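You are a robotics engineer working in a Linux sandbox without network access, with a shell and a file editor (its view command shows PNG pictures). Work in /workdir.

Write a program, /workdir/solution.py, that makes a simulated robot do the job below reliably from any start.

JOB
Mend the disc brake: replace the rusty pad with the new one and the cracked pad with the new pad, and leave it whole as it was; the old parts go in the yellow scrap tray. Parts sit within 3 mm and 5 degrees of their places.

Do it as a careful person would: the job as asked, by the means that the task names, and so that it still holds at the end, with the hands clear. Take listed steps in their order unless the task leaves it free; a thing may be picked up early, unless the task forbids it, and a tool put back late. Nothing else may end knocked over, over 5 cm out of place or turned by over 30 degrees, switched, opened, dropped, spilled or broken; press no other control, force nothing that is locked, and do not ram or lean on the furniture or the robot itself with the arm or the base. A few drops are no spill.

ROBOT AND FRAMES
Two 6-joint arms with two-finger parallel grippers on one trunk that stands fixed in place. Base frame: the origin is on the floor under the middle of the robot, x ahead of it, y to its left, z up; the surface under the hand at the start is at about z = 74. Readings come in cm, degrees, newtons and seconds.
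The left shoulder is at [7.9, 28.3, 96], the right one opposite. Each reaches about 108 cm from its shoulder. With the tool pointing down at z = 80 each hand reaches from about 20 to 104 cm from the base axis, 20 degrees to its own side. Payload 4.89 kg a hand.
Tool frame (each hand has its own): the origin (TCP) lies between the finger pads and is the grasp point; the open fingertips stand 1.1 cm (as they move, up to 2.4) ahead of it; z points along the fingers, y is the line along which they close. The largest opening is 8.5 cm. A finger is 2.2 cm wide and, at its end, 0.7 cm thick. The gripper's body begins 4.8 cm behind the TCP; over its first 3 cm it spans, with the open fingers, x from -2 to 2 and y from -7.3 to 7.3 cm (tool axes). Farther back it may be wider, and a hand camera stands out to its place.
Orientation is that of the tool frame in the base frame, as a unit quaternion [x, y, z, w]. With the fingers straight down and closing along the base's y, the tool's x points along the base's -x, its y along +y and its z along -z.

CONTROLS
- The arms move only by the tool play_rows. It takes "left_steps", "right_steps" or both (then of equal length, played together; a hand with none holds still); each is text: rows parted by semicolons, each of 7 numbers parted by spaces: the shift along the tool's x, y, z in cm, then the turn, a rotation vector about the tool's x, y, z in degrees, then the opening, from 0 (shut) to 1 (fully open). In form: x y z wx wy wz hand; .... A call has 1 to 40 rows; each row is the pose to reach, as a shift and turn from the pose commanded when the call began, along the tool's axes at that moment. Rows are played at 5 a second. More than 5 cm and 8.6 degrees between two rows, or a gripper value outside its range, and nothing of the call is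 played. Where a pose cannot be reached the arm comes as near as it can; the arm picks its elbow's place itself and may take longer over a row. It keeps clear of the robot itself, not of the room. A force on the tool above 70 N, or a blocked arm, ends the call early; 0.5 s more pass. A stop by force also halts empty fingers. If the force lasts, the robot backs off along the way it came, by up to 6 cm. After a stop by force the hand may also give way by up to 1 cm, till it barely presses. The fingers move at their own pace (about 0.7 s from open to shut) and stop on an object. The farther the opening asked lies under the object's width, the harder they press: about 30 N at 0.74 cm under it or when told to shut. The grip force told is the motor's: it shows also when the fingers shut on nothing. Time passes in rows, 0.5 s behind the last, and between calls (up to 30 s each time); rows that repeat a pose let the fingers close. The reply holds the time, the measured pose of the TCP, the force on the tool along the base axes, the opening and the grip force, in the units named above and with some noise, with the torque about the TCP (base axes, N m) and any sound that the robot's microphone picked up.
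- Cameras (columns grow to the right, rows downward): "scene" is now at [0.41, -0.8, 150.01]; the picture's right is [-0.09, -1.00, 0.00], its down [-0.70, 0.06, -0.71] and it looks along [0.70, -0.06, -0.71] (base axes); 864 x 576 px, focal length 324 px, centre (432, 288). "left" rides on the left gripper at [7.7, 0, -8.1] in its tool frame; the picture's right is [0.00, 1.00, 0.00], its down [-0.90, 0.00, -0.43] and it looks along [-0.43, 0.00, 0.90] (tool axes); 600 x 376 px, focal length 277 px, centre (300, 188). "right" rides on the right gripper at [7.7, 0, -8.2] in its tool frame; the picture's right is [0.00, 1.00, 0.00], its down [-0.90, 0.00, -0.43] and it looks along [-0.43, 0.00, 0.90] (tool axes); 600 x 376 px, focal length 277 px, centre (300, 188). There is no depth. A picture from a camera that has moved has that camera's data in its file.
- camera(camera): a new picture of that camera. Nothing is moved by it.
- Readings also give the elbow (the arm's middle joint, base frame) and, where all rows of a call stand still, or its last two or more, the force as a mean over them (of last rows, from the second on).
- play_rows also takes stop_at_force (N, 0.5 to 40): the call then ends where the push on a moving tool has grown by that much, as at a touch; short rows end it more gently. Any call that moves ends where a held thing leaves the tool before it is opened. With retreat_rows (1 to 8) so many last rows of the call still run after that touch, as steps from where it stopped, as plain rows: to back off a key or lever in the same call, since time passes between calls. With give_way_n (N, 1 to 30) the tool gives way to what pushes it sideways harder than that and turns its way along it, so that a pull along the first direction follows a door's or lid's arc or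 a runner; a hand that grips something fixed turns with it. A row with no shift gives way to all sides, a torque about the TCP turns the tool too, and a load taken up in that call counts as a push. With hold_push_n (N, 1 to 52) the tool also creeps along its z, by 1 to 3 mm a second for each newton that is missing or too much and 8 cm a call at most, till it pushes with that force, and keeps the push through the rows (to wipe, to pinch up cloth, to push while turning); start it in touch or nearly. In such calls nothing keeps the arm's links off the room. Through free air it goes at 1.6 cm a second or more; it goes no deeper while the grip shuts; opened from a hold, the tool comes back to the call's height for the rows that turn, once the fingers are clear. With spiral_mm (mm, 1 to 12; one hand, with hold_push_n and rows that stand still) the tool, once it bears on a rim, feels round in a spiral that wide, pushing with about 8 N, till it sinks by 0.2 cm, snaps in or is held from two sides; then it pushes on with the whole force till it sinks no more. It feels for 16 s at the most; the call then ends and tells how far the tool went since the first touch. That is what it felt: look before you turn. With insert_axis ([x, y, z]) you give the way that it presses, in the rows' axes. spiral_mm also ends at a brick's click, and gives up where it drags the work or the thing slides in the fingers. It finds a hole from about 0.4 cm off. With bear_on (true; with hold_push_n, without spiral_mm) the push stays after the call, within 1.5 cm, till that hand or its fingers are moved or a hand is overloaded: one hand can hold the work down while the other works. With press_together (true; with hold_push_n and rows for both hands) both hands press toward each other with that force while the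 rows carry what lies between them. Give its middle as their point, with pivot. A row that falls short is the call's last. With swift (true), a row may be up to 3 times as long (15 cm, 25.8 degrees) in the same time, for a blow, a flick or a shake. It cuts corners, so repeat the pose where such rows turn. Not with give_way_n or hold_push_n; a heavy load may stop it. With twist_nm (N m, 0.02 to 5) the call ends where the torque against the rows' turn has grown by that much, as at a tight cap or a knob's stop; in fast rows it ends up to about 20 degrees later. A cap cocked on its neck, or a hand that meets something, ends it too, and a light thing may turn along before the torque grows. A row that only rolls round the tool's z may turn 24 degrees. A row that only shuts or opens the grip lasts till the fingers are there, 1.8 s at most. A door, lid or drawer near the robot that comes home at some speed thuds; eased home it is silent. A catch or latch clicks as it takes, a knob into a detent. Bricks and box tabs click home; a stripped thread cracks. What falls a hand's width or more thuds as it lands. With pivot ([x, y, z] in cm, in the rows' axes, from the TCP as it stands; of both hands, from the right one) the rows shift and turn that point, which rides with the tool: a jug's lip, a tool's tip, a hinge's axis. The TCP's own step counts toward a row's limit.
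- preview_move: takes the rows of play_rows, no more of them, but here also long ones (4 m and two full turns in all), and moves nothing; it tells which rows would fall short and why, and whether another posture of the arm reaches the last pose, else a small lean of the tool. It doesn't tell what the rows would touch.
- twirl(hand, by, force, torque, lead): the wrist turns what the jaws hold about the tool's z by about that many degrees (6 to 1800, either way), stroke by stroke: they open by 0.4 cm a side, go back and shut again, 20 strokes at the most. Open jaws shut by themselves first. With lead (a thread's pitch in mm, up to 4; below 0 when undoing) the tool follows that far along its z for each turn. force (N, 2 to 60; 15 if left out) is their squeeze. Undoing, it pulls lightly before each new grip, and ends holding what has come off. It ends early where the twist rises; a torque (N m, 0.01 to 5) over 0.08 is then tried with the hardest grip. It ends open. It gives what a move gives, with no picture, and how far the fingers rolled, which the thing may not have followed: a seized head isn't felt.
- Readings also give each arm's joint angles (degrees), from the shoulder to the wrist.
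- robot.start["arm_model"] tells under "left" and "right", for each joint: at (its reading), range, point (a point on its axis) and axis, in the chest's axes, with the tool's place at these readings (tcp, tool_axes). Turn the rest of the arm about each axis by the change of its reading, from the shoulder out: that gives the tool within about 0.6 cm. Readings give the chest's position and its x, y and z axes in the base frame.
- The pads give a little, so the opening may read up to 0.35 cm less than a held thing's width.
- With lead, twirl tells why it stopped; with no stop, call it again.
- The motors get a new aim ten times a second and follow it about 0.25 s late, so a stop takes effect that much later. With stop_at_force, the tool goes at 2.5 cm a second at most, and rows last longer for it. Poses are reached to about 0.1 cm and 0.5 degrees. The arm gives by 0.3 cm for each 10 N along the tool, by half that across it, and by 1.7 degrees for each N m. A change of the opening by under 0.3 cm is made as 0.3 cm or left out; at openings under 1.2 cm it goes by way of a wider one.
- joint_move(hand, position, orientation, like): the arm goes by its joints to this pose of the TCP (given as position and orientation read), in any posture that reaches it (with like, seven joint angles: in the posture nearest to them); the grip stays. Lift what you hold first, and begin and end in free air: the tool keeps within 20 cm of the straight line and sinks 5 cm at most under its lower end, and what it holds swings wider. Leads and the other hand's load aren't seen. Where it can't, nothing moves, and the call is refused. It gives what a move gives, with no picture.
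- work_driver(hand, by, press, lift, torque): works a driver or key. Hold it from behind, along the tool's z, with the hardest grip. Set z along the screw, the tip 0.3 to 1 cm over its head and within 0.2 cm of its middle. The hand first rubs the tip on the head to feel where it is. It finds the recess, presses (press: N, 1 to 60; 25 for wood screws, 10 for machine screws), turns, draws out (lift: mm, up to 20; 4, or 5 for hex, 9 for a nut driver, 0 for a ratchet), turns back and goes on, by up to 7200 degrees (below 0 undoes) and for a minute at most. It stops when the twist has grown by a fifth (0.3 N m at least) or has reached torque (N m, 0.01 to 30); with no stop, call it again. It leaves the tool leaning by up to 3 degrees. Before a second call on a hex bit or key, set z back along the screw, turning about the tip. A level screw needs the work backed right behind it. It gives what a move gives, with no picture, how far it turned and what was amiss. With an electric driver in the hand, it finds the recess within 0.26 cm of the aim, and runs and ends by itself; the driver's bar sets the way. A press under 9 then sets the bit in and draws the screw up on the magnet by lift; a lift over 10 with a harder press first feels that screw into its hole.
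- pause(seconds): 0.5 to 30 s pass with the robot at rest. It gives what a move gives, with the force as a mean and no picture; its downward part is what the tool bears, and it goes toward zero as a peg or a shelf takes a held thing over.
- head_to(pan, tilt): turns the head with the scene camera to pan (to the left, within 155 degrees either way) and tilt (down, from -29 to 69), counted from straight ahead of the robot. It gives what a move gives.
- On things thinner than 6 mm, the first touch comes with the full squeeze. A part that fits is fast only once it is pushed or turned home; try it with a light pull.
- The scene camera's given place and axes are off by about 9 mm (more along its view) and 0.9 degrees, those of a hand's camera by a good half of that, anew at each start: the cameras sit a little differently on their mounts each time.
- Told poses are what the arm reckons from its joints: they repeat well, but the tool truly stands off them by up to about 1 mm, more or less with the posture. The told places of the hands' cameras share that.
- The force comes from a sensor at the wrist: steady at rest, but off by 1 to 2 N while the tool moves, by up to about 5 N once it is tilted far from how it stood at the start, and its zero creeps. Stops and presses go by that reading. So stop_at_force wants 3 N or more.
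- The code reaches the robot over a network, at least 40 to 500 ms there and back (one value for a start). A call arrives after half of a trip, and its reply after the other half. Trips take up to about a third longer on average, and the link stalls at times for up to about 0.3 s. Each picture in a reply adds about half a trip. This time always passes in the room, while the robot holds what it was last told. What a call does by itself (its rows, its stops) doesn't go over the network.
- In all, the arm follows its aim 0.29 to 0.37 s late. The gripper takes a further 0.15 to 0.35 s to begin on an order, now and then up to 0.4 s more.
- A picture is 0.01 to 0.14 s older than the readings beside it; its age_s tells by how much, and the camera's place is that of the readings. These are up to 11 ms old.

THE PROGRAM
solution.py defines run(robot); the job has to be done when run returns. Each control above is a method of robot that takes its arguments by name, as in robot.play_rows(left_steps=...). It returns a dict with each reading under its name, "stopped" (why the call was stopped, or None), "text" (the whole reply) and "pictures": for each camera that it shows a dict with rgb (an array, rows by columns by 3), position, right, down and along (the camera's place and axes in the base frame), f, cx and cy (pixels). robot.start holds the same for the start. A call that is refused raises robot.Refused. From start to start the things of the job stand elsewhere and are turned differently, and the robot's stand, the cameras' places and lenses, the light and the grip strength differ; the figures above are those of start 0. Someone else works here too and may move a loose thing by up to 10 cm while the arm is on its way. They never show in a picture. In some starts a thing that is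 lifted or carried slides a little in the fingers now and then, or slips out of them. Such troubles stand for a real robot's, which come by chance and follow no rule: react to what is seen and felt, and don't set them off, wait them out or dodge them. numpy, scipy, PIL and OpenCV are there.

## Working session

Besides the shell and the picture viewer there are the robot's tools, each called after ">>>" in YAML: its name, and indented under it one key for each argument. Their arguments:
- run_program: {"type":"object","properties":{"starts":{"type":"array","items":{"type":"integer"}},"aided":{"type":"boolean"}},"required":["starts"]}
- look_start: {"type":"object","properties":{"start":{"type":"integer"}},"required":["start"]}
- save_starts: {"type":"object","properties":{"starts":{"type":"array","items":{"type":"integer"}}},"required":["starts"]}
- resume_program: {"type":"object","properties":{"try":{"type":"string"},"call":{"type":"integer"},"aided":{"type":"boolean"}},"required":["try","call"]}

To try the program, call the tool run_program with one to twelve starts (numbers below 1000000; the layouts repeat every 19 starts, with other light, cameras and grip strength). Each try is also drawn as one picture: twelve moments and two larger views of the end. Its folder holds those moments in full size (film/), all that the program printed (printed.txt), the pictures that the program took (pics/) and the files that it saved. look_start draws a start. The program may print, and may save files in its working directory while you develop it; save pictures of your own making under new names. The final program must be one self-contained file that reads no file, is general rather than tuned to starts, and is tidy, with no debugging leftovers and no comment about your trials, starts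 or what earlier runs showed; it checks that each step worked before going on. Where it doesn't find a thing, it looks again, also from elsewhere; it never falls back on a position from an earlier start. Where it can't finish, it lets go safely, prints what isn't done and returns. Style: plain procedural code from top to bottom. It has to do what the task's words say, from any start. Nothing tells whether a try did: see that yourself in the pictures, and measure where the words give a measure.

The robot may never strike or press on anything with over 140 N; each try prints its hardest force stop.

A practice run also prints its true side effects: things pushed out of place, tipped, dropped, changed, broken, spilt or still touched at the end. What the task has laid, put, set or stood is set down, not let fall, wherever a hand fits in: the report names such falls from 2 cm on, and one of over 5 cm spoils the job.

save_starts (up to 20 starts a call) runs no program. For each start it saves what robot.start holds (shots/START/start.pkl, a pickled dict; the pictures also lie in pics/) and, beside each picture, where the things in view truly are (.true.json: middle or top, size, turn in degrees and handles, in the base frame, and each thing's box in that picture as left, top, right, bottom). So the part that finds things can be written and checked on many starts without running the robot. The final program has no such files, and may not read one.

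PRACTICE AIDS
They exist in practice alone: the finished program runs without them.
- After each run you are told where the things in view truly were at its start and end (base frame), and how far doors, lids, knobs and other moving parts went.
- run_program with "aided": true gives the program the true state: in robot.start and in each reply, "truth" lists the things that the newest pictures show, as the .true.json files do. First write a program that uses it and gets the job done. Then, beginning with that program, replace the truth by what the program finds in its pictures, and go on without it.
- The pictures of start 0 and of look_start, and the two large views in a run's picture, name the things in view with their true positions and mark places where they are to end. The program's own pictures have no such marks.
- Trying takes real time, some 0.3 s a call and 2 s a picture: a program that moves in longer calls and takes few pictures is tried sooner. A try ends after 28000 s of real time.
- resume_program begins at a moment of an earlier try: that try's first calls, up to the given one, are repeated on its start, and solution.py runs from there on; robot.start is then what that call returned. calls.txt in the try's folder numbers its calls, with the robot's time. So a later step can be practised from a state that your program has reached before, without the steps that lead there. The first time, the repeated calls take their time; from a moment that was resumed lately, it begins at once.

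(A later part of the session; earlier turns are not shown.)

```bash
cd /workdir && cat src/h_run.py && cat src/f_skills.py
```

```text
# ---------------------------------------------------------------- the job

# Each step: its name, what does it, its part and side, and how that part is to end.
JOB = [
    ("take out the first pin", remove_pin, "pin", -1, "ready"),
    ("take out the second pin", remove_pin, "pin", 1, "ready"),
    ("take out the spring", remove_spring, "spring", 0, "ready"),
    ("put the first old pad in the tray", scrap_pad, "old pad", 1, "ready"),
    ("fit the first new pad", fit_pad, "new pad", 1, "seated"),
    ("put the second old pad in the tray", scrap_pad, "old pad", -1, "ready"),
    ("fit the second new pad", fit_pad, "new pad", -1, "seated"),
    ("put back the spring", refit_spring, "spring", 0, "seated"),
    ("put back the second pin", refit_pin, "pin", 1, "seated"),
    ("put back the first pin", refit_pin, "pin", -1, "seated"),
]


def begin(robot):
    state.clear()
    state.update(robot=robot, reply=robot.start, arms={}, places={}, stock={}, hole={}, grooves={},
                 steadied=None, snapped=False, astray=None, grip=dict.fromkeys(HANDS, 1.0), held=dict.fromkeys(HANDS),
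                 mount={name: np.zeros(6) for name in (*HANDS, "scene")},
                 models={"caliper": CALIPER, "tray": TRAY, **{kind: part["model"] for kind, part in PARTS.items()}})
    restock("rack", list(IN_RACK.values()))
    restock("block", [])
    chest = shift(*robot.start["chest position"])
    chest[:3, :3] = np.transpose(robot.start["chest axes"])
    for hand in HANDS:
        model = {key: np.array(value) for key, value in robot.start["arm_model"][hand].items()}
        real = np.linalg.norm(model["axis"], axis=1) > 0.5
        end = shift(*model["tcp"])
        end[:3, :3] = model["tool_axes"].T
        state["arms"][hand] = {"at": model["at"][real], "range": model["range"][real], "tool": chest @ end,
                               "point": apply(chest, model["point"][real]),
                               "axis": unit(model["axis"][real] @ chest[:3, :3].T)}


def surveyed():
    for _ in range(3):
        try:
            survey()
            return True
        except Trouble as trouble:
            print(f"while looking round: {trouble}")
    return False


def carry_out(name, step, kind, side, aim):
    """Do a step, and again after any trouble; give how its part ended, or None if it would not be done."""
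    state.update(astray=None, missed=[])
    for attempt in range(5):
        try:
            if not attempt and (kind != "pin" or not state["steadied"]):
                state["before"] = overview()
            step(side)
            return aim
        except Trouble as trouble:
            print(f"{name}: {trouble}")
        if state["astray"] is not None:
            outcome = recover(kind, side, attempt)
            if outcome in (aim, "lost"):
                return outcome
        elif attempt:
            with contextlib.suppress(Trouble):
                for hand in HANDS:
                    clear_hands()
                    set_fingers(hand, 8.5)
                    calibrate_hand(hand)
                clear_hands()
    return None


def withdraw():
    """Set down whatever is still held, and take both hands clear."""
    hand = holder()
    if hand:
        with contextlib.suppress(Trouble):
            nudge(hand, np.eye(4), (TABLE - tool(hand)[2, 3]) * UP, step=0.3, guard=3, rest=0)
            release(hand)
    for action in (lambda: park("right"), let_caliper_go):
        with contextlib.suppress(Trouble):
            action()


def run(robot):
    begin(robot)
    undone = [entry[0] for entry in JOB]
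    for name, step, kind, side, aim in JOB if surveyed() else ():
        outcome = carry_out(name, step, kind, side, aim)
        if outcome == aim:
            undone.remove(name)
        elif holder() or (kind, outcome) != ("old pad", "lost"):
            break
    withdraw()
    print("not done: " + "; ".join(undone) if undone else "the brake is mended")
# ---------------------------------------------------------------- handling

GIVE = 0.014  # how far the arm yields to a side force, in cm for each N
SEATED = 0.35  # how far a part's top may be felt off its proper height


def pin_grip(lean, short=0.0):
    """The fingers on a pin's head; a short grip keeps their tips that much higher."""
    return shift(y=-1.4 + 0.9 * short) @ turn("y", -lean) @ shift(z=short) @ pointing(90, 30) @ shift(z=-1.75)


def tab_grip(heading, pitch):
    """The fingers on the two edges of a pad's tab, their tips just clear of its shoulders."""
    ahead = (0.95 - 1.1 * np.sin(np.radians(pitch))) / np.cos(np.radians(pitch))
    return shift(z=7.7) @ pointing(heading, pitch) @ shift(z=ahead - 2.35)


def hump_grip(heading, pitch):
    return shift(z=2.72) @ pointing(heading, pitch) @ shift(z=-1.35)


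def restock(thing, seats):
    """Note which seats of the rack or the block hold a part, and let its model show them."""
    empty, part = HOLDERS[thing]
    state["stock"][thing] = seats
    state["models"][thing] = empty + [piece for seat in seats for piece in placed(part, seat)]


def close_on(hand, kind, place, grip, lead, width):
    """Go in from a lead and grip the part at a place; give the unloaded force reading, or None on a miss."""
    goal = place @ grip
    settle(hand, shift(*lead) @ goal, step=1.5)
    touched = not move(hand, goal, step=0.5, guard=6, rest=4)
    if apart(tool(hand), goal) < 0.6:
        if touched:
            nudge(hand, np.eye(4), 0.2 * unit(lead), step=0.3, rest=4)
        zero = load_on(hand, np.eye(4))
        set_fingers(hand, 0)
        if abs(reading(hand, "opening") - width) < max(0.25, width / 8):
            left_over = (inverse(tool(hand)) @ goal)[:3, 3] * (1, 0, 1)
            state["held"][hand] = {"kind": kind, "at": shift(*left_over) @ inverse(grip)}
            return zero
        set_fingers(hand, width + GAP)
    move(hand, shift(*lead) @ goal, step=1)
    return None


def grasp(hand, thing, seat, grip, kind, lookout=(0, 0, 7), lead=(0, 0, 3)):
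    """Grip a part in its seat in a thing, by way of a lookout and a lead; give the unloaded force reading."""
    width = PARTS[kind]["width"]
    for _ in range(3):
        set_fingers(hand, width + GAP)
        place = hover(hand, thing, shift(*lookout) @ seat @ grip)
        zero = close_on(hand, kind, place @ seat, grip, place[:3, :3] @ lead, width)
        if zero is not None:
            return zero
    raise Trouble(f"the {kind} can't be gripped")


def take(hand, thing, seat, grip, kind, lookout=(0, 0, 7)):
    """Grip a part where it is kept. Gripped or not, it counts as astray from then on, and its place as changed."""
    state["astray"] = apply(state["places"][thing] @ seat, centre(PARTS[kind]["model"]))
    cv2.circle(state["before"]["rgb"], project(state["before"], state["astray"]).astype(int).tolist(), 5, 0, -1)
    try:
        return grasp(hand, thing, seat, grip, kind, lookout)
    finally:
        if thing in HOLDERS:
            restock(thing, [kept for kept in state["stock"][thing] if kept is not seat])
        else:
            del state["places"][thing]


def felt(hand, axes, zero):
    """Force and torque on the tool beyond an earlier reading, along the axes of a place."""
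    return load_on(hand, axes) - zero @ axes[:3, :3]


def release(hand, back=4.0):
    """Open the fingers and draw them off along their length."""
    state["held"][hand] = None
    set_fingers(hand, min(reading(hand, "opening") + GAP, 8.5))
    nudge(hand, tool(hand), (0, 0, -back), step=1, rest=0)


def lift_out(hand, zero, height):
    """Draw the gripped part straight up, giving way to what pushes it sideways; let go of it if it is stuck."""
    kind, top = state["held"][hand]["kind"], tool(hand)[2, 3] + height
    for _ in range(4):
        force = felt(hand, np.eye(4), zero)[0]
        if force[2] < -18:
            break
        nudge(hand, np.eye(4), GIVE * force * (1, 1, 0), step=0.3)
        if nudge(hand, np.eye(4), (top - tool(hand)[2, 3]) * UP, step=0.5, guard=12):
            return
    nudge(hand, np.eye(4), 2 * GIVE * felt(hand, np.eye(4), zero)[0], step=0.3)
    release(hand)
    raise Trouble(f"the {kind} is stuck")


def lower(hand, goal, spare=1.2):
    """Lower the hand until it or its load bears; give how far above the goal that was."""
    settle(hand, shift(z=spare) @ goal)
    move(hand, shift(z=-0.8) @ goal, step=0.15, guard=3, rest=0)
    return tool(hand)[2, 3] - goal[2, 3]


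def held_at(hand, seat):
    """Where the held part is, along the axes of a seat."""
    return (inverse(seat) @ tool(hand) @ state["held"][hand]["at"])[:3, 3]


def carry_to(hand, place, **options):
    return move(hand, place @ inverse(state["held"][hand]["at"]), **options)


def enter(hand, place, rim, steps):
    """Feel the held part into an opening whose rim it meets this high over a place.

    Where it bears on the rim, the torque tells on which side, and it goes on by steps in x, y and yaw.
    Gives the place over which it went in and the unloaded force reading.
    """
    grip = inverse(state["held"][hand]["at"])
    height = lambda: held_at(hand, place)[2]
    start = min(height(), rim + 1.3)
    for _ in range(16):
        settle(hand, place @ shift(z=start) @ grip, within=0.25)
        zero = load_on(hand, np.eye(4))
        carry_to(hand, place @ shift(z=rim - 0.85), step=0.2, guard=4, rest=3)
        for _ in range(9):
            force, torque = felt(hand, place, zero)
            if height() < rim - 0.65:
                return place, zero
            if force[2] > 3.5:
                break
            carry_to(hand, place @ shift(z=height() - 0.2), step=0.15, rest=4)
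        torque = 100 * torque + np.cross(grip[:3, 3], force)
        x, y = np.array([-torque[1], torque[0]]) / max(force[2], 1)
        away = -np.sign([x, y, x * y if abs(x) > 1 else 0]) * steps
        place, start = place @ shift(*away[:2]) @ turn("z", away[2]), height() + 0.5
    raise Trouble(f"the {state['held'][hand]['kind']} doesn't go in")


def feel_top(kind, side):
    """Feel with the shut fingertips how far a part's top stands above where it belongs in the caliper."""
    caliper = state["places"]["caliper"]
    top = PARTS[kind]["seats"][side] @ shift(z=corners(PARTS[kind]["model"])[:, 2].max())
    poses = [top @ shift(z=0.01 * pitch) @ pointing(heading, pitch) @ shift(z=-2.4)
             for pitch in (0, 15, 30) for heading in (90, -90)]
    ways = itertools.product(sorted(HANDS, key=lambda hand: apart(tool(hand), caliper)), poses)
    hand, pose = choose((((hand, pose), hand, [caliper @ shift(z=z) @ pose for z in (0, 7)], 1) for hand, pose in ways),
                        f"feel for the {kind}")
    call_on(hand, 0)
    height = lower(hand, hover(hand, "caliper", shift(z=7) @ pose) @ pose, spare=7)
    nudge(hand, np.eye(4), 3 * UP, step=1, rest=0)
    return height


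def free_spots():
    """Spots on the table in front of the rack with nothing near them."""
    spots = (state["bench"] @ shift(x, y) for y in (0, 6, -6, 12, -12, -18) for x in (-13, -16))
    return [spot for spot in spots if clearance(apply(spot, filled([box(3, 1.5, (0, 3))]))) > 3]


def steady(side, against):
    """Hold the caliper down beside a pin with the left hand, leaning against the way the pin will go."""
    if state["steadied"] == (side, against):
        return
    park("right")
    poses = (shift(3.75 * side, 0.8, 9.25) @ pointing(-90, pitch, lean) @ shift(-1.1, 0, -2.4)
             for lean in (15, 25, 35) for pitch in (20, 32))
    pose = choose(((pose, "left", [state["places"]["caliper"] @ pose], 1) for pose in poses), "steady the caliper")
    ease_off()
    set_fingers("left", 0)
    for _ in range(3):
        caliper = hover("left", "caliper", shift(z=8) @ pose)
        goal = caliper @ pose
        settle("left", shift(z=3) @ goal)
        zero = load_on("left", np.eye(4))
        if not move("left", shift(z=-0.8) @ goal, step=0.4, guard=5, rest=0) and tool("left")[2, 3] < goal[2, 3] + 0.8:
            state["steadied"] = (side, against)
            press = {"hold_push_n": 48, "bear_on": True, "insert_axis": list(-goal[2, :3])}
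            play("left", [np.zeros(6)] * 10, **press)
            sideways = (felt("left", caliper, zero)[0] - (0, 6 * against, 0)) * (1, 1, 0)
            play("left", [np.r_[0.025 * sideways @ pose[:3, :3], 0, 0, 0]] * 8, **press)
            return
    raise Trouble("the caliper can't be steadied")


def ease_off():
    if state["steadied"]:
        state["steadied"] = None
        nudge("left", np.eye(4), 4 * UP, step=0.5, rest=0)


def let_caliper_go():
    ease_off()
    park("left")


def clear_hands():
    park("right")
    let_caliper_go()


# ---------------------------------------------------------------- the pins

PIN_LOOKOUT = (0, -5, 14)
HOLE_SEARCH = [(0, 0), (0, -0.25), (0, 0.25), (0, -0.5), (0.2, 0), (-0.2, 0), (0, 0.5), (0, -0.75), (0, 0.75), (0, 1)]


def pin_lean(side):
    """How far the right hand leans so as to reach along a pin's whole stroke."""
    def options():
        seat = state["places"]["caliper"] @ PIN_SEAT[side]
        for lean in (20, 28, 36):
            stroke = [seat @ shift(*at) @ pin_grip(lean) for at in ((0, 0, 0), (0, -9, 0), PIN_LOOKOUT)]
            yield lean, "right", stroke, room(stroke, 1.2, ["caliper"])
    return choose(options(), "work the pin")


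def roll_pin(lean):
    """Count the held pin as turned about its own axis so that the hand leans by this much; give that grip."""
    grip = inverse(state["held"]["right"]["at"])
    grip = turn("y", np.degrees(np.arctan2(grip[0, 2], -grip[2, 2])) - lean) @ grip
    state["held"]["right"]["at"] = inverse(grip)
    return grip


def groove(side):
    """A seat for a pin in the block, with its head at the end that has room, and the grip's lean and shortness."""
    def options():
        for short, yaw, lean in itertools.product((0, 0.3, 0.55), (0, 180), (15, 22, 6)):
            way = np.cos(np.radians(yaw))
            seat = turn("z", yaw) @ shift(2.0 * side * way, -3.4, 1.9)
            place = state["places"]["block"] @ seat
            pose = place @ pin_grip(lean * way, short)
            if clearance(apply(place, filled(PIN)), ["block"]) > 0.3:
                gap = room([shift(z=0.3) @ pose], 1.2, ["block"]) + 0.2
                yield (seat, lean * way, short), "right", [pose, shift(z=9) @ pose], gap
    return choose(options(), "lay the pin down")


def follow(axes, advance, zero):
    """Move the pin along its hole by a short step, giving way to the side forces."""
    force = felt("right", axes, zero)[0]
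    nudge("right", axes, (GIVE * force[0], advance, GIVE * force[2]), step=0.25, rest=3)


def gauge_pin(wall):
    """Touch the caliper's wall with the held pin's tip, to learn how far the pin has crept in the fingers."""
    carry_to("right", wall @ shift(y=-1.6), step=0.5, rest=3)
    if not carry_to("right", wall @ shift(y=1.0), step=0.12, guard=3, rest=0):
        state["held"]["right"]["at"] = state["held"]["right"]["at"] @ shift(y=-held_at("right", wall)[1])
    carry_to("right", wall @ shift(y=-1.5), step=0.5, rest=0)


def pull_pin(side, out=0.0):
    """Draw out a pin that stands this far out of its seat."""
    steady(side, -1)
    grip = pin_grip(pin_lean(side))
    zero = grasp("right", "caliper", PIN_SEAT[side] @ shift(y=-out), grip, "pin", PIN_LOOKOUT, (0, -3, 0))
    seat = state["places"]["caliper"] @ PIN_SEAT[side]
    for _ in range(30):
        offset = held_at("right", seat)
        if offset[1] < -8.3:
            gauge_pin(seat @ shift(*state["hole"][side]) @ shift(side, -6.9))
            return
        if offset[1] > -4.5:
            state["hole"][side] = offset * (1, 0, 1)
        follow(seat, -0.15 if offset[1] > -0.1 else -0.5 if offset[1] > -5 else -1.2, zero)
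    raise Trouble("the pin doesn't come out")


def lay_pin(side):
    seat, lean, short = state["grooves"][side] = groove(side)
    if seat[0, 0] < 0:
        let_caliper_go()
    grip = roll_pin(lean)
    height = lower("right", hover("right", "block", shift(z=9) @ seat @ grip) @ seat @ grip, spare=1.6)
    release("right")
    if not -0.3 < height < 0.55 + short:
        raise Trouble("the pin misses its groove")
    restock("block", state["stock"]["block"] + [seat])


def take_pin(side):
    seat, lean, short = state["grooves"][side]
    if seat[0, 0] < 0:
        let_caliper_go()
    else:
        steady(side, 1)
    take("right", "block", seat, pin_grip(lean, short), "pin", (0, 0, 9))
    nudge("right", np.eye(4), 1.5 * UP, step=0.5, rest=0)


def push_pin(side):
    """Feed the held pin through the caliper, both pads and over the spring."""
    steady(side, 1)
    state["snapped"] = False
    grip = roll_pin(pin_lean(side))
    caliper = hover("right", "caliper", shift(*PIN_LOOKOUT) @ PIN_SEAT[side] @ grip)
    seat = caliper @ PIN_SEAT[side] @ shift(*state["hole"][side])
    carry_to("right", seat @ shift(0, -8.5, 3), rest=0)
    to_go = lambda: -held_at("right", seat)[1]
    for x, z in HOLE_SEARCH:
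        settle("right", seat @ shift(x, -7.6, z) @ grip)
        zero = load_on("right", np.eye(4))
        for _ in range(40):
            follow(seat, min(0.4, to_go()), zero)
            push = -felt("right", seat, zero)[0, 1]
            missed = push > 7 if to_go() > 4.6 else to_go() < 2 and push < 3
            if missed or to_go() < 0.5 or push > 0.5 * reading("right", "finger_force"):
                break
        if not missed and to_go() < 3.8:
            return
        nudge("right", seat, (0, to_go() - 7.6, 0), step=0.4)
    raise Trouble("the pin doesn't find its hole")


def press_pin(side):
    """Push the pin home with the shut fingertips, and check how deep it sits."""
    seat = state["places"]["caliper"] @ PIN_SEAT[side] @ shift(*state["hole"][side])
    pose = shift(y=-1.8) @ pointing(90, 30, pin_lean(side)) @ shift(1.1, 0, -2.4)
    out = lambda: -(inverse(seat) @ tool("right") @ inverse(pose))[1, 3]
    opening = PARTS["pin"]["width"] + GAP
    state["held"]["right"] = None
    set_fingers("right", opening)
    move("right", seat @ shift(y=-out() - 3.6) @ pose, step=1)
    set_fingers("right", 0)
    if reading("right", "opening") > 0.4:
        set_fingers("right", opening)
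        nudge("right", seat, (0, -2, 0), step=1)
        set_fingers("right", 0)
    zero = load_on("right", np.eye(4))
    move("right", seat @ pose, step=0.4, guard=4)
    for _ in range(24):
        if -felt("right", seat, zero)[0, 1] > (16 if state["snapped"] else 38) or out() < -1.2:
            break
        nudge("right", seat, (0, 0.35, 0), step=0.2, rest=3)
    home = state["snapped"] or abs(out()) < 0.2
    state["astray"] = apply(seat, (0, -max(out(), 0), 0))
    nudge("right", seat, (0, -4, 0), step=1, rest=0)
    if not home:
        raise Trouble("the pin doesn't go home")


def remove_pin(side):
    pull_pin(side)
    lay_pin(side)


def refit_pin(side):
    take_pin(side)
    push_pin(side)
    press_pin(side)


# ---------------------------------------------------------------- the spring and the pads

def fitting_grips(kind, side):
    """The hands and grips with which the spring or a new pad goes into the caliper."""
    for hand in HANDS:
        if kind == "spring":
            for pitch, heading in itertools.product((0, 8, 15), (-90, 90) if hand == "left" else (90, -90)):
                yield hand, hump_grip(heading, pitch)
        else:
            for pitch, heading in itertools.product((15, 25, 35, 45), (-90 * side, 90 * side)):
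                yield hand, tab_grip(heading, pitch)


def plan_fit(kind, side):
    """The hand, the thing and seat to take the spring or a new pad from, and the grip."""
    def options():
        width, goal = PARTS[kind]["width"], state["places"]["caliper"] @ PARTS[kind]["seats"][side]
        sources = [(kind, np.eye(4))] if kind in state["places"] else [
            ("rack", seat) for seat in sorted(state["stock"]["rack"], key=lambda seat: -side * seat[1, 3])]
        for (thing, seat), (hand, grip) in itertools.product(sources, fitting_grips(kind, side)):
            taken, fitted = state["places"][thing] @ seat @ grip, goal @ grip
            poses = [shift(z=z) @ pose for pose in (taken, fitted) for z in (0, 8 if kind == "spring" else 11)]
            gap = min(room([taken], width, [thing]), room([fitted], width, ["caliper"]))
            yield (hand, thing, seat, grip), hand, poses, gap
    return choose(options(), f"bring the {kind} to the caliper")


def plan_spring():
    """The hand, the grip and a free spot on the table for the spring."""
    def options():
        seat = state["places"]["caliper"] @ SPRING_SEAT
        for hand, grip in fitting_grips("spring", 0):
            for spot in free_spots() if ease(hand, [seat @ grip]) > 6 else ():
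                poses = [shift(z=z) @ place @ grip for place in (seat, spot) for z in (0, 8)]
                yield (hand, grip, spot), hand, poses, room([spot @ grip], 1.4)
    return choose(options(), "take the spring out")


def remove_spring(_):
    hand, grip, spot = plan_spring()
    park(other(hand))
    lift_out(hand, grasp(hand, "caliper", SPRING_SEAT, grip, "spring"), 4.5)
    travel(hand, shift(z=3) @ spot @ grip)
    height = lower(hand, spot @ grip)
    release(hand)
    if abs(height) > 0.6:
        raise Trouble("the spring doesn't stand on the table as it should")
    state["places"]["spring"] = spot


def centre_spring(hand, seat):
    """Feel with the held spring for both end walls of the caliper, and set it down midway between them."""
    start, walls = shift(z=0.2) @ tool(hand), []
    for way in SIDES:
        move(hand, start, step=0.3, rest=3)
        nudge(hand, seat, (0.9 * way, 0, 0), step=0.1, guard=4, rest=0)
        walls.append(tool(hand))
    midway = (sum(walls) / 2 - start)[:2, 3] if abs(apart(*walls) - 0.72) < 0.2 else (0, 0)
    move(hand, shift(*midway) @ start, step=0.2, rest=4)
    nudge(hand, seat, (0, 0, -0.6), step=0.1, guard=3, rest=0)


def refit_spring(side):
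    hand, thing, kept, grip = plan_fit("spring", side)
    park(other(hand))
    lift_out(hand, take(hand, thing, kept, grip, "spring"), 1)
    seat = hover(hand, "caliper", shift(z=8) @ SPRING_SEAT @ grip) @ SPRING_SEAT
    place, _ = enter(hand, seat, 3.7, (0, 0.1, 0))
    place, _ = enter(hand, place, 1.52, (0, 0.06, 0.7))
    carry_to(hand, place @ shift(z=-0.6), step=0.2, guard=5, rest=0)
    centre_spring(hand, place)
    release(hand, 5)
    if abs(feel_top("spring", side)) > SEATED:
        raise Trouble("the spring doesn't sit in its seat")


def laid_in_tray(quarter, spot, heading, tilt):
    """A pad that leans on its lower edge in the tray, falling toward the heading of its grip."""
    edge = shift(y=-0.25) if heading > 0 else shift(y=-1.15) @ turn("z", 180)
    return turn("z", 90 * quarter) @ shift(spot * (3.3 if quarter % 2 else 3.9), -4.4, 0.4) @ turn("x", -tilt) @ edge


def plan_scrap(side):
    """The hand, the grip, the way to lay an old pad in the tray and its tilt on the way down."""
    seat, tray = state["places"]["caliper"] @ PAD_SEAT[side], state["places"]["tray"]

    def options(spots):
        grips = [(hand, heading, tab_grip(heading, pitch))
                 for hand in HANDS[::-1] for pitch in (25, 15, 35, 45) for heading in (90, -90)]
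        taken = [[shift(z=z) @ seat @ grip for z in (0, 10)] for _, _, grip in grips]
        usable = [(*entry, poses) for entry, poses in zip(grips, taken) if ease(entry[0], poses) > 6]
        for tilt, (hand, heading, grip, poses), (quarter, spot) in itertools.product((30, 55, 68), usable, spots):
            way = (quarter, spot, heading)
            laid = [tray @ shift(z=z) @ laid_in_tray(*way, t) @ grip for z, t in ((13, tilt), (0, tilt), (0, 72))]
            yield (hand, grip, way, tilt), hand, laid + poses, min(room(laid, 1.8) + 0.2, room(poses, 1.8, ["caliper"]))

    spots = list(itertools.product((0, 2, 1, 3), SIDES))
    if "old pad" in state["places"]:
        mid = shift(*centre(OLD_PAD))
        first = state["places"]["old pad"] @ mid
        spots.sort(key=lambda spot: -round(apart(tray @ laid_in_tray(*spot, 90, 90) @ mid, first)))
        with contextlib.suppress(Trouble):
            return choose(options(spots[:2]), "lay the pads side by side")
    return choose(options(spots), "take the old pad to the tray")


def in_tray(place):
    """Whether an old pad at this place lies wholly within the tray; if so it is noted there."""
    if place is None:
        return False
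    if (abs(apply(inverse(state["places"]["tray"]) @ place, corners(OLD_PAD))[:, :2]) > (9.4, 7.4)).any():
        return False
    state["places"]["old pad"] = place
    return True


def scrap_pad(side):
    hand, grip, way, tilt = plan_scrap(side)
    park(other(hand))
    lift_out(hand, grasp(hand, "caliper", PAD_SEAT[side], grip, "old pad"), 7.5)
    tray = hover(hand, "tray", shift(z=13) @ laid_in_tray(*way, tilt) @ grip)
    above = max(lower(hand, tray @ laid_in_tray(*way, tilt) @ grip, spare=3), 0)
    for tilt in np.linspace(tilt, 72, 4)[1:]:
        if not move(hand, tray @ shift(z=above) @ laid_in_tray(*way, tilt) @ grip, step=0.5, guard=8, rest=0):
            break
    release(hand)
    state["astray"] = (tray @ laid_in_tray(*way, 90) @ shift(*centre(OLD_PAD)))[:3, 3]
    if not in_tray(find_part("old pad")):
        raise Trouble("the old pad doesn't lie in the tray")


def seat_pad(hand, seat):
    """Work the held pad in at the caliper's rim, past the disc's edge and down to its seat."""
    place, zero = enter(hand, seat @ shift(y=-0.6), 6.45, (0.07, 0, 0))
    place = place @ shift(y=0.6)
    for outward, tilt in ((0.3, 6), (0.55, 9), (0.15, 4), (0.8, 12)):
        for z in (5.6, 4.1):
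            carry_to(hand, place @ shift(0, outward, z) @ turn("x", tilt), step=0.2, guard=7, rest=3)
            place = place @ shift(x=GIVE * felt(hand, place, zero)[0, 0])
        for z in (held_at(hand, place)[2], 3.3, 2.2, 1.2, -0.6):
            free = carry_to(hand, place @ shift(0, 0.05, z), step=0.2, guard=7, rest=3)
            place = place @ shift(*GIVE * felt(hand, place, zero)[0, :2])
            if z < 0 and free or not free and held_at(hand, place)[2] < 1.2:
                return
        carry_to(hand, place @ shift(0, -0.1, 5.6), step=0.4)
    raise Trouble("the new pad doesn't go down to its seat")


def fit_pad(side):
    hand, thing, kept, grip = plan_fit("new pad", side)
    park(other(hand))
    lift_out(hand, take(hand, thing, kept, grip, "new pad"), 3)
    seat_pad(hand, hover(hand, "caliper", shift(z=10.5) @ PAD_SEAT[side] @ grip) @ PAD_SEAT[side])
    release(hand)
    if abs(feel_top("new pad", side)) > SEATED:
        raise Trouble("the new pad doesn't sit in its seat")
```

```bash
cd /workdir && cat src/b_models.py && cat src/e_find.py
```

```text
# ---------------------------------------------------------------- the things

def box(x, y, z, colour=None):
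    """A box by its spans; a single number is a half width. Without colour it only hides."""
    spans = np.array([(-s, s) if np.isscalar(s) else sorted(s) for s in (x, y, z)], float)
    return spans[:, 0], spans[:, 1], colour


def placed(model, place):
    """The boxes of a model after a shift and whole quarter turns."""
    return [box(*apply(place, [low, high]).T, colour) for low, high, colour in model]


def corners(model):
    return np.array([corner for low, high, _ in model for corner in itertools.product(*zip(low, high))])


def centre(model):
    return (corners(model).min(0) + corners(model).max(0)) / 2


SIDES = (-1, 1)
CALIPER = [
    box(11.24, 5.6, (0.38, 0.8), "blue"),
    *[box(4.53, (s * 2.12, s * 3.39), (7.0, 9.2), "red") for s in SIDES],
    *[box((s * 3.16, s * 4.53), 2.12, (7.0, 9.2), "red") for s in SIDES],
    *[box(4.4, (s * 2.2, s * 4.6), (0.8, 7.0)) for s in SIDES],
    *[box((s * 3.3, s * 4.4), 2.2, (0.8, 7.0)) for s in SIDES],
    *[box(1.8, (s * 4.6, s * 5.6), (2.3, 6.0)) for s in SIDES],
    *[box((s * 1.4, s * 2.6), (-5.2, -3.4), (7.8, 9.0)) for s in SIDES],
    box(10.0, 0.6, (0.8, 3.0)), box(8.3, 0.6, (3.0, 5.2)), box(6.3, 0.6, (5.2, 6.8)),
    box(0.9, 2.1, (9.3, 11.5)),
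]
PAD, OLD_PAD = ([box(3.1, 0.25, (0, 6.5), colour), box(0.9, 0.25, (6.5, 8.7), colour),
                 box(2.9, (-1.15, -0.25), (0.1, 5.0), "grey")] for colour in ("blue", "rust"))
IN_RACK = {s: shift(0, s * 3.35, 0.58) @ turn("z", 90 - s * 90) for s in SIDES}
RACK = [box(4.5, 6.0, (0, 2.2), "plain")]
BLOCK = [box(4.2, 3.1, (0, 1.6), "plain"),
         *[box(x, 3.1, (1.99, 2.0), "bright") for x in ((-4.2, -2.33), (-1.67, 1.67), (2.33, 4.2))]]
TRAY = [
    box(8.8, 6.8, (0, 0.4), "yellow"),
    *[box((s * 8.7, s * (8.9 + w)), 6.9 + w, z, "yellow") for s in SIDES for w, z in ((0, (0, 2.7)), (0.6, (2.7, 3)))],
    *[box(8.9 + w, (s * 6.7, s * (6.9 + w)), z, "yellow") for s in SIDES for w, z in ((0, (0, 2.7)), (0.6, (2.7, 3)))],
]
SPRING = [box(0.7, 1.5, (0, 3.2), "grey"),
          *[box((s * x, s * 2.8), 1.5, z, "grey") for s in SIDES for x, z in ((0.6, (0, 0.15)), (2.65, (0.15, 0.8)))]]
SPRING_EDGE = [box((s * a, s * b), (1.4, 1.5), z, "grey") for s in SIDES for a, b, z in (
    (0, 0.7, (3.03, 3.2)), (0.53, 0.7, (0, 3.2)), (0.53, 2.8, (0, 0.17)), (2.63, 2.8, (0, 0.8)))]
PIN = [box(0.55, (-1.8, 0), 0.55, "grey"), box(0.26, (0, 6.9), 0.26, "grey")]

HOLDERS = {"rack": (RACK, PAD), "block": (BLOCK, [(low, high, None) for low, high, _ in PIN])}
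PAD_SEAT = {s: shift(0, s * 1.83, 2.8) @ turn("z", 90 - s * 90) for s in SIDES}
PIN_SEAT = {s: shift(s * 2.0, -3.4, 8.4) for s in SIDES}
SPRING_SEAT = shift(z=7.78)

# width: where the job grips the part.
# looks: what shows of it, the half width of its slimmest feature, the tilts about x and y at which it rests.
# holds: ways to pick it up, each a place whose y the fingers close along, a width and a depth.
# berths: tilts about x and y to set it down at, the best group first.
FLAT = [(90, 0), (-90, 0)]
PAD_HOLDS = [(shift(z=4.2) @ turn("z", 90), 6.2, 0.8), (shift(z=7.7) @ turn("z", 90), 1.8, 0.9),
             *[(shift(s * 2.3, 0, 3.25) @ turn("x", 90), 6.5, 0.8) for s in SIDES], (shift(0, -0.45, 3.6), 1.4, 0.5)]
PARTS = {
    "pin": {"model": PIN, "seats": PIN_SEAT, "width": 1.2, "looks": [(PIN, 0.22, [(-3, 0)])],
            "holds": [(shift(y=-0.9) @ turn("z", 90), 1.2, 0.5), (shift(y=2.0) @ turn("z", 90), 0.5, 0.4)],
            "berths": [[(-3, 0)]]},
    "spring": {"model": SPRING, "seats": {0: SPRING_SEAT}, "width": 1.4,
               "looks": [(SPRING, 0.6, [(0, 0), (0, 132), (0, 180)]), (SPRING_EDGE, 0.09, [(90, 0)])],
               "holds": [(shift(z=2.0) @ turn("z", 90), 1.4, 0.9), (shift(z=1.7), 3.0, 1.1)],
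               "berths": [[(0, 0)], [(0, 35), (0, -35), (20, 0), (-20, 0)], [(0, 55), (0, -55)], [*FLAT, (0, 132)]]},
    "old pad": {"model": OLD_PAD, "seats": PAD_SEAT, "width": 1.8, "looks": [(OLD_PAD, 1, FLAT)],
                "holds": PAD_HOLDS, "berths": [FLAT, [(60, 0), (-60, 0), (120, 0), (-120, 0)]]},
    "new pad": {"model": PAD, "seats": PAD_SEAT, "width": 1.8, "looks": [(PAD, 1, [*FLAT, (0, 0)])],
                "holds": PAD_HOLDS, "berths": [[(0, 0)], FLAT]},
}


# ---------------------------------------------------------------- finding

SEARCH_STEP = {"caliper": 1.0, "tray": 1.0, "rack": 0.5, "block": 0.4, "spring": 0.3, "new pad": 0.4}
SEARCH_SWEEP = {"caliper": 60, "tray": 90, "rack": 20, "block": 10, "spring": 90, "new pad": 180}


def look(name):
    picture = state["robot"].camera(camera=name)["pictures"][name]
    view = make_view(name, picture, reading(name, "opening") if name in HANDS else 0)
    if state["held"].get(name):
        pixels = project(view, apply(tool(name), load_shape(name)))
        cv2.fillConvexPoly(view["clear"], cv2.convexHull(pixels.astype(np.int32)), 0)
    return view


def scan(name, near, reach, view=None):
    """Find a thing with the head camera; turn the head and look wider where it doesn't show."""
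    for attempt, pan in enumerate((None, 0, 14, -14)):
        if attempt:
            bearing = np.degrees(np.arctan2(near[1], near[0]))
            state["reply"] = state["robot"].head_to(pan=bearing + pan, tilt=42)
        if attempt or view is None:
            view = look("scene")
        pose, score = search(view, state["models"][name], (*near, 0), reach + 5 * attempt,
                             SEARCH_SWEEP[name], 1.3 * SEARCH_STEP[name])
        if score > 0.3:
            state["places"][name] = on_table(*pose)
            return
    raise Trouble(f"the {name} is not to be seen")


def best_fit(view, name, near):
    """The place near another at which a hand camera's view shows a thing, or None."""
    model = state["models"][name]
    guesses = [search(view, model, flat(near), *window)[0] for window in ((0.8, 2, 0.25), (11, 25, SEARCH_STEP[name]))]
    close, far = (refine([view], model, guess) for guess in guesses)
    place, share = far if far[1] > close[1] + 0.03 else close
    return place if share > 0.3 else None


def agree(place, other_place, distance, degrees):
    return place is not None and (abs(flat(inverse(other_place) @ place)) < (distance, distance, degrees)).all()


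def sight(view, name):
    """Update a thing's place from a view; False if the view doesn't show it."""
    place = best_fit(view, name, state["places"][name])
    if place is None:
        return False
    if name == "tray" and "old pad" in state["places"]:
        state["places"]["old pad"] = place @ inverse(state["places"]["tray"]) @ state["places"]["old pad"]
    state["places"][name] = place
    return True


def middle(name):
    top = max(high[2] for _, high, colour in state["models"][name] if colour)
    return apply(state["places"][name], (0, 0, 0.8 * top))


def viewpoint(hand, target, distance, swing=0, pitch=0, side=0):
    """A pose from which the hand's camera sees a point clear of the fingers."""
    bearing = np.degrees(np.arctan2(*(target - state["arms"][hand]["point"][0])[1::-1]))

    def options():
        for lean, extra in itertools.product((0, 10, 20, 30, 40, 50), range(0, 20, 2)):
            back = shift(0.24 * (distance + extra) - 7.7, side, 8.1 - 0.97 * (distance + extra))
            pose = shift(*target) @ turn("z", bearing) @ pointing(swing, pitch, lean) @ back
            if raised(hand, pose)[2, 3] == pose[2, 3]:
                yield pose, hand, [pose], 1
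    return choose(options(), "take a look")


def locate(hand, name):
    """Find a thing afresh with a hand's camera, from several sides if need be."""
    for attempt, swing in enumerate((0, 45, -45, 0)):
        if attempt == 2:
            park(hand)
            scan(name, state["places"][name][:2, 3], 15)
        travel(hand, viewpoint(hand, middle(name), 24 + 2 * attempt, swing), within=1)
        if sight(look(hand), name):
            return
    raise Trouble(f"the {name} is not to be seen")


def hover(hand, name, pose):
    """Bring the hand to a pose in a thing's own axes; give the thing's place as seen from there."""
    pose = pose @ turn("y", max(0, slant(pose @ turn("y", -25.5)) - 58))
    for _ in range(4):
        before = state["places"][name]
        travel(hand, before @ pose)
        if not sight(look(hand), name):
            locate(hand, name)
        elif agree(state["places"][name], before, 1.2, 5):
            return state["places"][name]
    raise Trouble(f"the {name} can't be made out from close by")


def look_round(hand, target, stands):
    """Views of a point from those of the stands that the hand can reach."""
    views = []
    for stand in stands:
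        with contextlib.suppress(Trouble):
            travel(hand, viewpoint(hand, target, *stand), within=1)
            views.append(look(hand))
    return views


def calibrate_hand(hand):
    """Look at the caliper from several sides, to learn how the hand's camera sits on its mount."""
    for _ in range(3):
        locate(hand, "caliper")
        views = look_round(hand, middle("caliper"), (
            (26, 0, 0, 0), (15, 0, -5, 0), (21, 75, 0, 9), (16, 75, 20, -4), (21, -75, 0, -9), (16, -75, 20, 4)))
        if len(views) > 2:
            place = calibrate(views, state["places"]["caliper"])
            fits = [fit for fit in (best_fit(view, "caliper", place) for view in views) if fit is not None]
            if len(fits) >= max(3, len(views) - 1) and all(agree(fit, place, 0.6, 3) for fit in fits):
                state["places"]["caliper"] = place
                return
        state["mount"][hand] = np.zeros(6)
    raise Trouble(f"the {hand} camera's views of the caliper don't agree")


def overview():
    """The head camera's view of the table, with both hands out of the way."""
    clear_hands()
    state["reply"] = state["robot"].head_to(pan=-5, tilt=45)
    return look("scene")


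def survey():
    """Find the brake and, around it, the rack, the pin block and the tray; learn how the cameras sit."""
    view = overview()
    scan("caliper", (80, 0), 36, view)
    for name, offset, reach in (("rack", (0, 18), 18), ("block", (-6, -14), 16), ("tray", (0, -28), 26)):
        scan(name, state["places"]["caliper"][:2, 3] + offset, reach, view)
    pixels = project(view, [middle(name) for name in state["places"]])
    for hand, others in (("left", ["rack"]), ("right", ["tray", "block"])):
        calibrate_hand(hand)
        for name in others:
            locate(hand, name)
        park(hand)
    middles = [middle(name) for name in state["places"]]
    errors = lambda mount: np.r_[(project(view, middles, mount) - pixels).ravel(), mount]
    state["mount"]["scene"] = least_squares(errors, np.zeros(6), loss="soft_l1").x
    state["bench"] = state["places"]["rack"]


def changed_spots(lost):
    """Spots on the table that look other than before the step, the nearest to a point first."""
    view = state["changes"] = overview()
    difference = cv2.GaussianBlur(np.log(view["rgb"] + 20) - np.log(state["before"]["rgb"] + 20), (0, 0), 1.0)
    changed = (np.linalg.norm(difference, axis=2) > 0.2).astype(np.float32)
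    view.update(changed=cv2.dilate(changed, np.ones((5, 5))), depth=cv2.erode(depth_map(view), np.ones((3, 3))))
    grid = apply(state["bench"], list(itertools.product(range(-26, 24), range(-66, 22), [1.5])))
    spots = [lost]
    for spot in sorted(grid[novelty(grid) > 0], key=lambda spot: np.linalg.norm(spot - lost)):
        if np.linalg.norm(spots - spot, axis=1).min() > 7:
            spots.append(spot)
    return spots


def study(spot, distance):
    """Three views of a spot on the table, by the hand on its side."""
    hand = HANDS[int(spot[1] < 4)]
    call_on(hand, 8.5)
    return look_round(hand, spot, [(distance, 0, 0), (distance - 2, 75, 15), (distance - 2, -75, 15)])


def candidates(kind, spurned):
    """Scores and places for a stray part: where it was lost, where something has changed, then all over the table."""
    lost = np.r_[state["astray"][:2], TABLE + 2]
    for near in changed_spots(lost)[:6]:
        views = study(near, 27)
        if views:
            yield hunt(views, kind, near, 7, spurned)
    grid = apply(state["bench"], [(x, y, 2) for x in (-12, 12) for y in (14, -10, -34, -58)])
    for near in [lost, *sorted(grid, key=lambda spot: np.linalg.norm(spot - lost))]:
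        views = study(near, 42)
        for _ in range(2 if views else 0):
            score, place = hunt(views, kind, near, 20, spurned)
            if score < 0.52:
                break
            spot = apply(place, centre(PARTS[kind]["model"]))
            yield hunt(study(spot, 27) or views, kind, spot, 3, spurned)
            spurned = [*spurned, spot]


def find_part(kind, guess=None, spurned=()):
    """The place of a stray part: the first sure one, else a guess from touch or the likeliest, else None."""
    best = (0.65, None) if guess is None else (0.8, guess)
    for score, place in candidates(kind, spurned):
        misses = sum(apart(place, missed) < 3 for missed in state["missed"])
        best = max(best, (score - 0.08 * misses, place), key=lambda entry: entry[0])
        if best[0] > 0.87:
            break
    return best[1]
```

```bash
cd /workdir && cat src/a_geo.py src/d_arm.py
```

```text
"""Replace both pads of the disc brake and put the old ones in the scrap tray.

Lengths are in cm, angles in degrees, forces in N. A place is a 4x4 matrix in
the base frame. The caliper's own axes are u (along the disc), v (along the
pins, away from their heads) and z (up from the table).
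"""
import contextlib
import itertools

import cv2
import numpy as np
from scipy.optimize import least_squares
from scipy.spatial.transform import Rotation

TABLE = 74.0
HANDS = ("left", "right")
UP = np.array([0.0, 0.0, 1.0])


class Trouble(Exception):
    """A step could not be done."""


state = {}


# ---------------------------------------------------------------- geometry

def shift(x=0.0, y=0.0, z=0.0):
    place = np.eye(4)
    place[:3, 3] = x, y, z
    return place


def turn(axis, degrees):
    place = np.eye(4)
    place[:3, :3] = Rotation.from_euler(axis, degrees, degrees=True).as_matrix()
    return place


def on_table(x, y, yaw):
    return shift(x, y, TABLE) @ turn("z", yaw)


def flat(place):
    """The x, y and yaw of a place."""
    return np.array([*place[:2, 3], np.degrees(np.arctan2(place[1, 0], place[0, 0]))])


def apply(place, points):
    return np.asarray(points, float) @ place[:3, :3].T + place[:3, 3]


def inverse(place):
    return np.linalg.inv(place)


def unit(vectors):
    return vectors / np.linalg.norm(vectors, axis=-1, keepdims=True)


def wrap(degrees):
    return (degrees + 180) % 360 - 180


def rotation_vector(matrix):
    return Rotation.from_matrix(matrix[:3, :3]).as_rotvec(degrees=True)


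def apart(place, other_place):
    return np.linalg.norm((place - other_place)[:3, 3])


def slant(place):
    """The angle between a tool's fingers and straight down."""
    return np.degrees(np.arccos(np.clip(-place[2, 2], -1, 1)))


def pointing(heading, pitch=0.0, lean=0.0):
    """Fingers down; tipped toward the heading by pitch, then toward x by lean."""
    return turn("y", -lean) @ turn("z", heading) @ turn("y", 180 - pitch)


# ---------------------------------------------------------------- reach and room

GAP = 1.35  # how much wider than a part the fingers open


def joints_for(hand, place):
    """The six joint angles that put the tool at a place, or None."""
    arm = state["arms"][hand]
    bearing = np.degrees(np.arctan2(*(place[:3, 3] - arm["point"][0])[1::-1]))
    angles = arm["at"].copy()
    angles[0] = arm["axis"][0, 2] * bearing - 12
    angles[5] = angles[0] - arm["axis"][0, 2] * split(place)[1]
    for _ in range(30):
        chain, axes, points = np.eye(4), [], []
        for axis, point, change in zip(arm["axis"], arm["point"], np.radians(angles - arm["at"])):
            axes.append(chain[:3, :3] @ axis)
            points.append(apply(chain, point))
            joint = np.eye(4)
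            joint[:3, :3] = cv2.Rodrigues(axis * change)[0]
            joint[:3, 3] = point - joint[:3, :3] @ point
            chain = chain @ joint
        now, axes = chain @ arm["tool"], np.array(axes)
        error = np.r_[place[:3, 3] - now[:3, 3], 20 * np.radians(rotation_vector(place @ inverse(now)))]
        if np.linalg.norm(error) < 0.05:
            angles[5] = wrap(angles[5])
            return angles
        jacobian = np.r_[np.cross(axes, now[:3, 3] - points).T, 20 * axes.T]
        change = np.degrees(np.linalg.solve(jacobian.T @ jacobian + 0.5 * np.eye(6), jacobian.T @ error))
        angles += change * min(1, 20 / abs(change).max())
    return None


def ease(hand, places):
    """Degrees by which the arm stays off its limits and its stretched postures at these places."""
    least, limits = 90, state["arms"][hand]["range"]
    for place in places:
        angles = joints_for(hand, place)
        if angles is None:
            return -1
        least = min(least, angles[2], 80 - abs(angles[4] - 90) + 10,
                    2 * (angles - limits[:, 0])[[0, 1, 3, 5]].min(), 2 * (limits[:, 1] - angles).min())
    return least


def fingertips(width):
    """How far the fingertips stand ahead of the tool's origin at this opening."""
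    return 2.4 - 1.3 * (max(width, 0) / 8.5) ** 2.4


def hand_shape(width):
    """Points over the fingers, body and camera of a hand about to grip this width, in its tool frame."""
    half = (width + GAP) / 2
    parts = [box(2.0, 6.3 + min(half / 4, 1), (-7.8, -4.8)), box(1.8, 4.5 + half / 1.6, (-4.8, -3.2)),
             box(4.0, 4.5, (-20, -7.8)), box((4, 10.2), 2.4, (-11.5, -7.2))]
    for s in SIDES:
        parts += [box(1.1, (s * half, s * (half + 0.75)), (0.8, fingertips(width))),
                  box(1.1, (s * half, s * (half + 1.4)), (-1.6, 0.8)),
                  box(1.6, (s * half, s * (half + 2.6)), (-3.2, -1.6))]
    return filled(parts)


def filled(model):
    spans = [[np.linspace(a, b, min(int((b - a) / 0.6) + 2, 7)) for a, b in zip(low, high)] for low, high, _ in model]
    return np.vstack([list(itertools.product(*s)) for s in spans])


def clearance(points, skip=()):
    """The least distance from these points to the known things; inside one, the depth under its top."""
    least = 99.0
    for name, place in state["places"].items():
        if name not in skip:
            lows, highs = (np.array([part[k] for part in state["models"][name]]) for k in (0, 1))
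            local = apply(inverse(place), points)[:, None]
            gaps = np.linalg.norm(np.maximum(np.maximum(lows - local, local - highs), 0), axis=2)
            least = min(least, np.where(gaps > 0, gaps, (local - highs)[..., 2]).min())
    return least


def room(places, width, skip=()):
    """How far a hand at these places keeps from the table and the things on it."""
    shape = hand_shape(width)
    points = np.vstack([apply(place, shape) for place in places])
    return min(clearance(points, skip), points[:, 2].min() - TABLE)


def choose(options, what):
    """The first of (choice, hand, places, room) that is comfortable, else the least awkward."""
    best = (0, None)
    for choice, hand, places, gap in options:
        merit = min(gap / 0.6, 1) if gap > 0.6 * best[0] else 0
        merit = merit and min(merit, (ease(hand, places) - 6) / 22)
        if merit >= 1:
            return choice
        best = max(best, (merit, choice), key=lambda entry: entry[0])
    if best[1] is None:
        raise Trouble(f"no arm has the reach and the room to {what}")
    return best[1]


def load_shape(hand):
    """Points over the part that a hand holds, in its tool frame."""
    held = state["held"][hand]
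    return apply(held["at"], filled(PARTS[held["kind"]]["model"])) if held else np.zeros((0, 3))


def raised(hand, place):
    """The place, lifted until the hand and its load would pass over everything."""
    points = np.vstack([hand_shape(8.5 * state["grip"][hand] - GAP), load_shape(hand)])
    return shift(z=max(0, TABLE + 13 - apply(place, points)[:, 2].min())) @ place


# ---------------------------------------------------------------- moving

def reading(hand, name):
    return np.array(state["reply"][f"{hand}_{name}"])


def tool(hand):
    place = shift(*reading(hand, "position"))
    place[:3, :3] = Rotation.from_quat(reading(hand, "orientation")).as_matrix()
    return place


def load_on(hand, axes):
    """Force and torque on the tool, along the axes of a place."""
    force = state["reply"].get(f"{hand}_mean force", reading(hand, "force"))
    return np.array([force, reading(hand, "torque")]) @ axes[:3, :3]


def split(place):
    """A tool's orientation as its tilt from straight down and its heading."""
    axis = np.cross(-UP, place[:3, 2])
    tilt = axis * np.radians(slant(place)) / max(np.linalg.norm(axis), 1e-9)
    upright = Rotation.from_rotvec(-tilt).apply(-place[:3, 0])
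    return tilt, np.degrees(np.arctan2(upright[1], upright[0]))


def play(hand, rows, **options):
    """Play rows of shift and turn; False if a touch ended them early."""
    text = ";".join(" ".join(f"{value:.4f}" for value in (*row, state["grip"][hand])) for row in rows)
    try:
        state["reply"] = state["robot"].play_rows(**{f"{hand}_steps": text}, **options)
    except state["robot"].Refused as refusal:
        raise Trouble(f"a move was refused ({refusal})") from None
    stopped = state["reply"]["stopped"]
    state["snapped"] |= "snap" in state["reply"]["text"]
    if state["held"][hand]:
        state["astray"] = (tool(hand) @ state["held"][hand]["at"])[:3, 3]
        if reading(hand, "opening") < 0.25 or "left the tool" in (stopped or ""):
            kind, state["held"][hand] = state["held"][hand]["kind"], None
            raise Trouble(f"the {kind} slipped out of the fingers")
    if stopped and "stop_at_force" not in options:
        raise Trouble(stopped)
    return not stopped


def move(hand, goal, step=4.0, guard=None, rest=2):
    """Go straight to the goal; with a guard, stop at a touch of that force and return False."""
    start = tool(hand)
    (tilt_from, heading), (tilt_to, final) = split(start), split(goal)
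    swing = wrap(final - heading)
    angles = joints_for(hand, goal) if abs(swing) > 20 else None
    if angles is not None:
        now = reading(hand, "joint angles")
        by_joints = state["arms"][hand]["axis"][0, 2] * (angles[0] - angles[5] - now[0] + now[6])
        swing += 360 * round((by_joints - swing) / 360)
    angle = abs(swing) + np.degrees(np.linalg.norm(tilt_to - tilt_from))
    needed = max(apart(goal, start) / step, angle / min(8, 12 * step))
    legs = int(needed / 22) + 1
    count = int(np.ceil(1.5 * needed / legs + 0.01))
    last = start
    for leg in range(legs):
        rows, back = [], inverse(last)
        for t in np.arange(1, count + 1) / count:
            t = (leg + t * t * (3 - 2 * t)) / legs
            last = shift(*start[:3, 3] + t * (goal - start)[:3, 3])
            last[:3, :3] = Rotation.from_rotvec(tilt_from + t * (tilt_to - tilt_from)).as_matrix()
            last = last @ pointing(heading + t * swing)
            rows.append([*(back @ last)[:3, 3], *rotation_vector(back @ last)])
        if not play(hand, rows + rows[-1:] * rest, **({"stop_at_force": guard} if guard else {})):
            return False
    return True


def settle(hand, goal, step=4.0, within=0.15):
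    """Go through free air to the goal and take out what is left of the error."""
    for _ in range(3):
        move(hand, goal, step, rest=3)
        error = inverse(goal) @ tool(hand)
        off = max(np.linalg.norm(error[:3, 3]), np.linalg.norm(rotation_vector(error)) / 5)
        if off < within:
            break
    if off > 0.5 + within:
        raise Trouble(f"the {hand} arm fell short of a pose")


def travel(hand, goal, within=0.3):
    """Go up, over the things on the table and down to the goal."""
    start = tool(hand)
    between = inverse(start) @ goal
    if np.linalg.norm((goal - start)[:2, 3]) > 1.5 or np.linalg.norm(rotation_vector(between)) > 6:
        for place, high in ((start, raised(hand, start)), (goal, raised(hand, goal))):
            if high[2, 3] > place[2, 3] + 0.3:
                move(hand, high, rest=0)
    settle(hand, goal, within=within)


def nudge(hand, axes, offset, **options):
    """Move the tool by an offset along the axes of a place."""
    return move(hand, shift(*axes[:3, :3] @ offset) @ tool(hand), **options)


def set_fingers(hand, opening):
    if state["grip"][hand] != opening / 8.5:
        state["grip"][hand] = opening / 8.5
        play(hand, [np.zeros(6)] * 6)


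def park(hand):
    """Take a hand out of the way; with a load it stays low and close to the work."""
    place = shift(50, 46 if hand == "left" else -46, TABLE + 33) @ pointing(0)
    if state["held"][hand]:
        place = state["bench"] @ shift(-8, 10 if hand == "left" else -41, 18) @ pointing(0)
    if apart(tool(hand), place) > 2:
        travel(hand, place, within=1)


def other(hand):
    return HANDS[hand == "left"]


def call_on(hand, opening):
    """Park the other hand, lift this one clear and set its fingers."""
    park(other(hand))
    high = raised(hand, tool(hand))
    if apart(high, tool(hand)) > 0.3:
        move(hand, high, step=2, rest=0)
    set_fingers(hand, opening)
```

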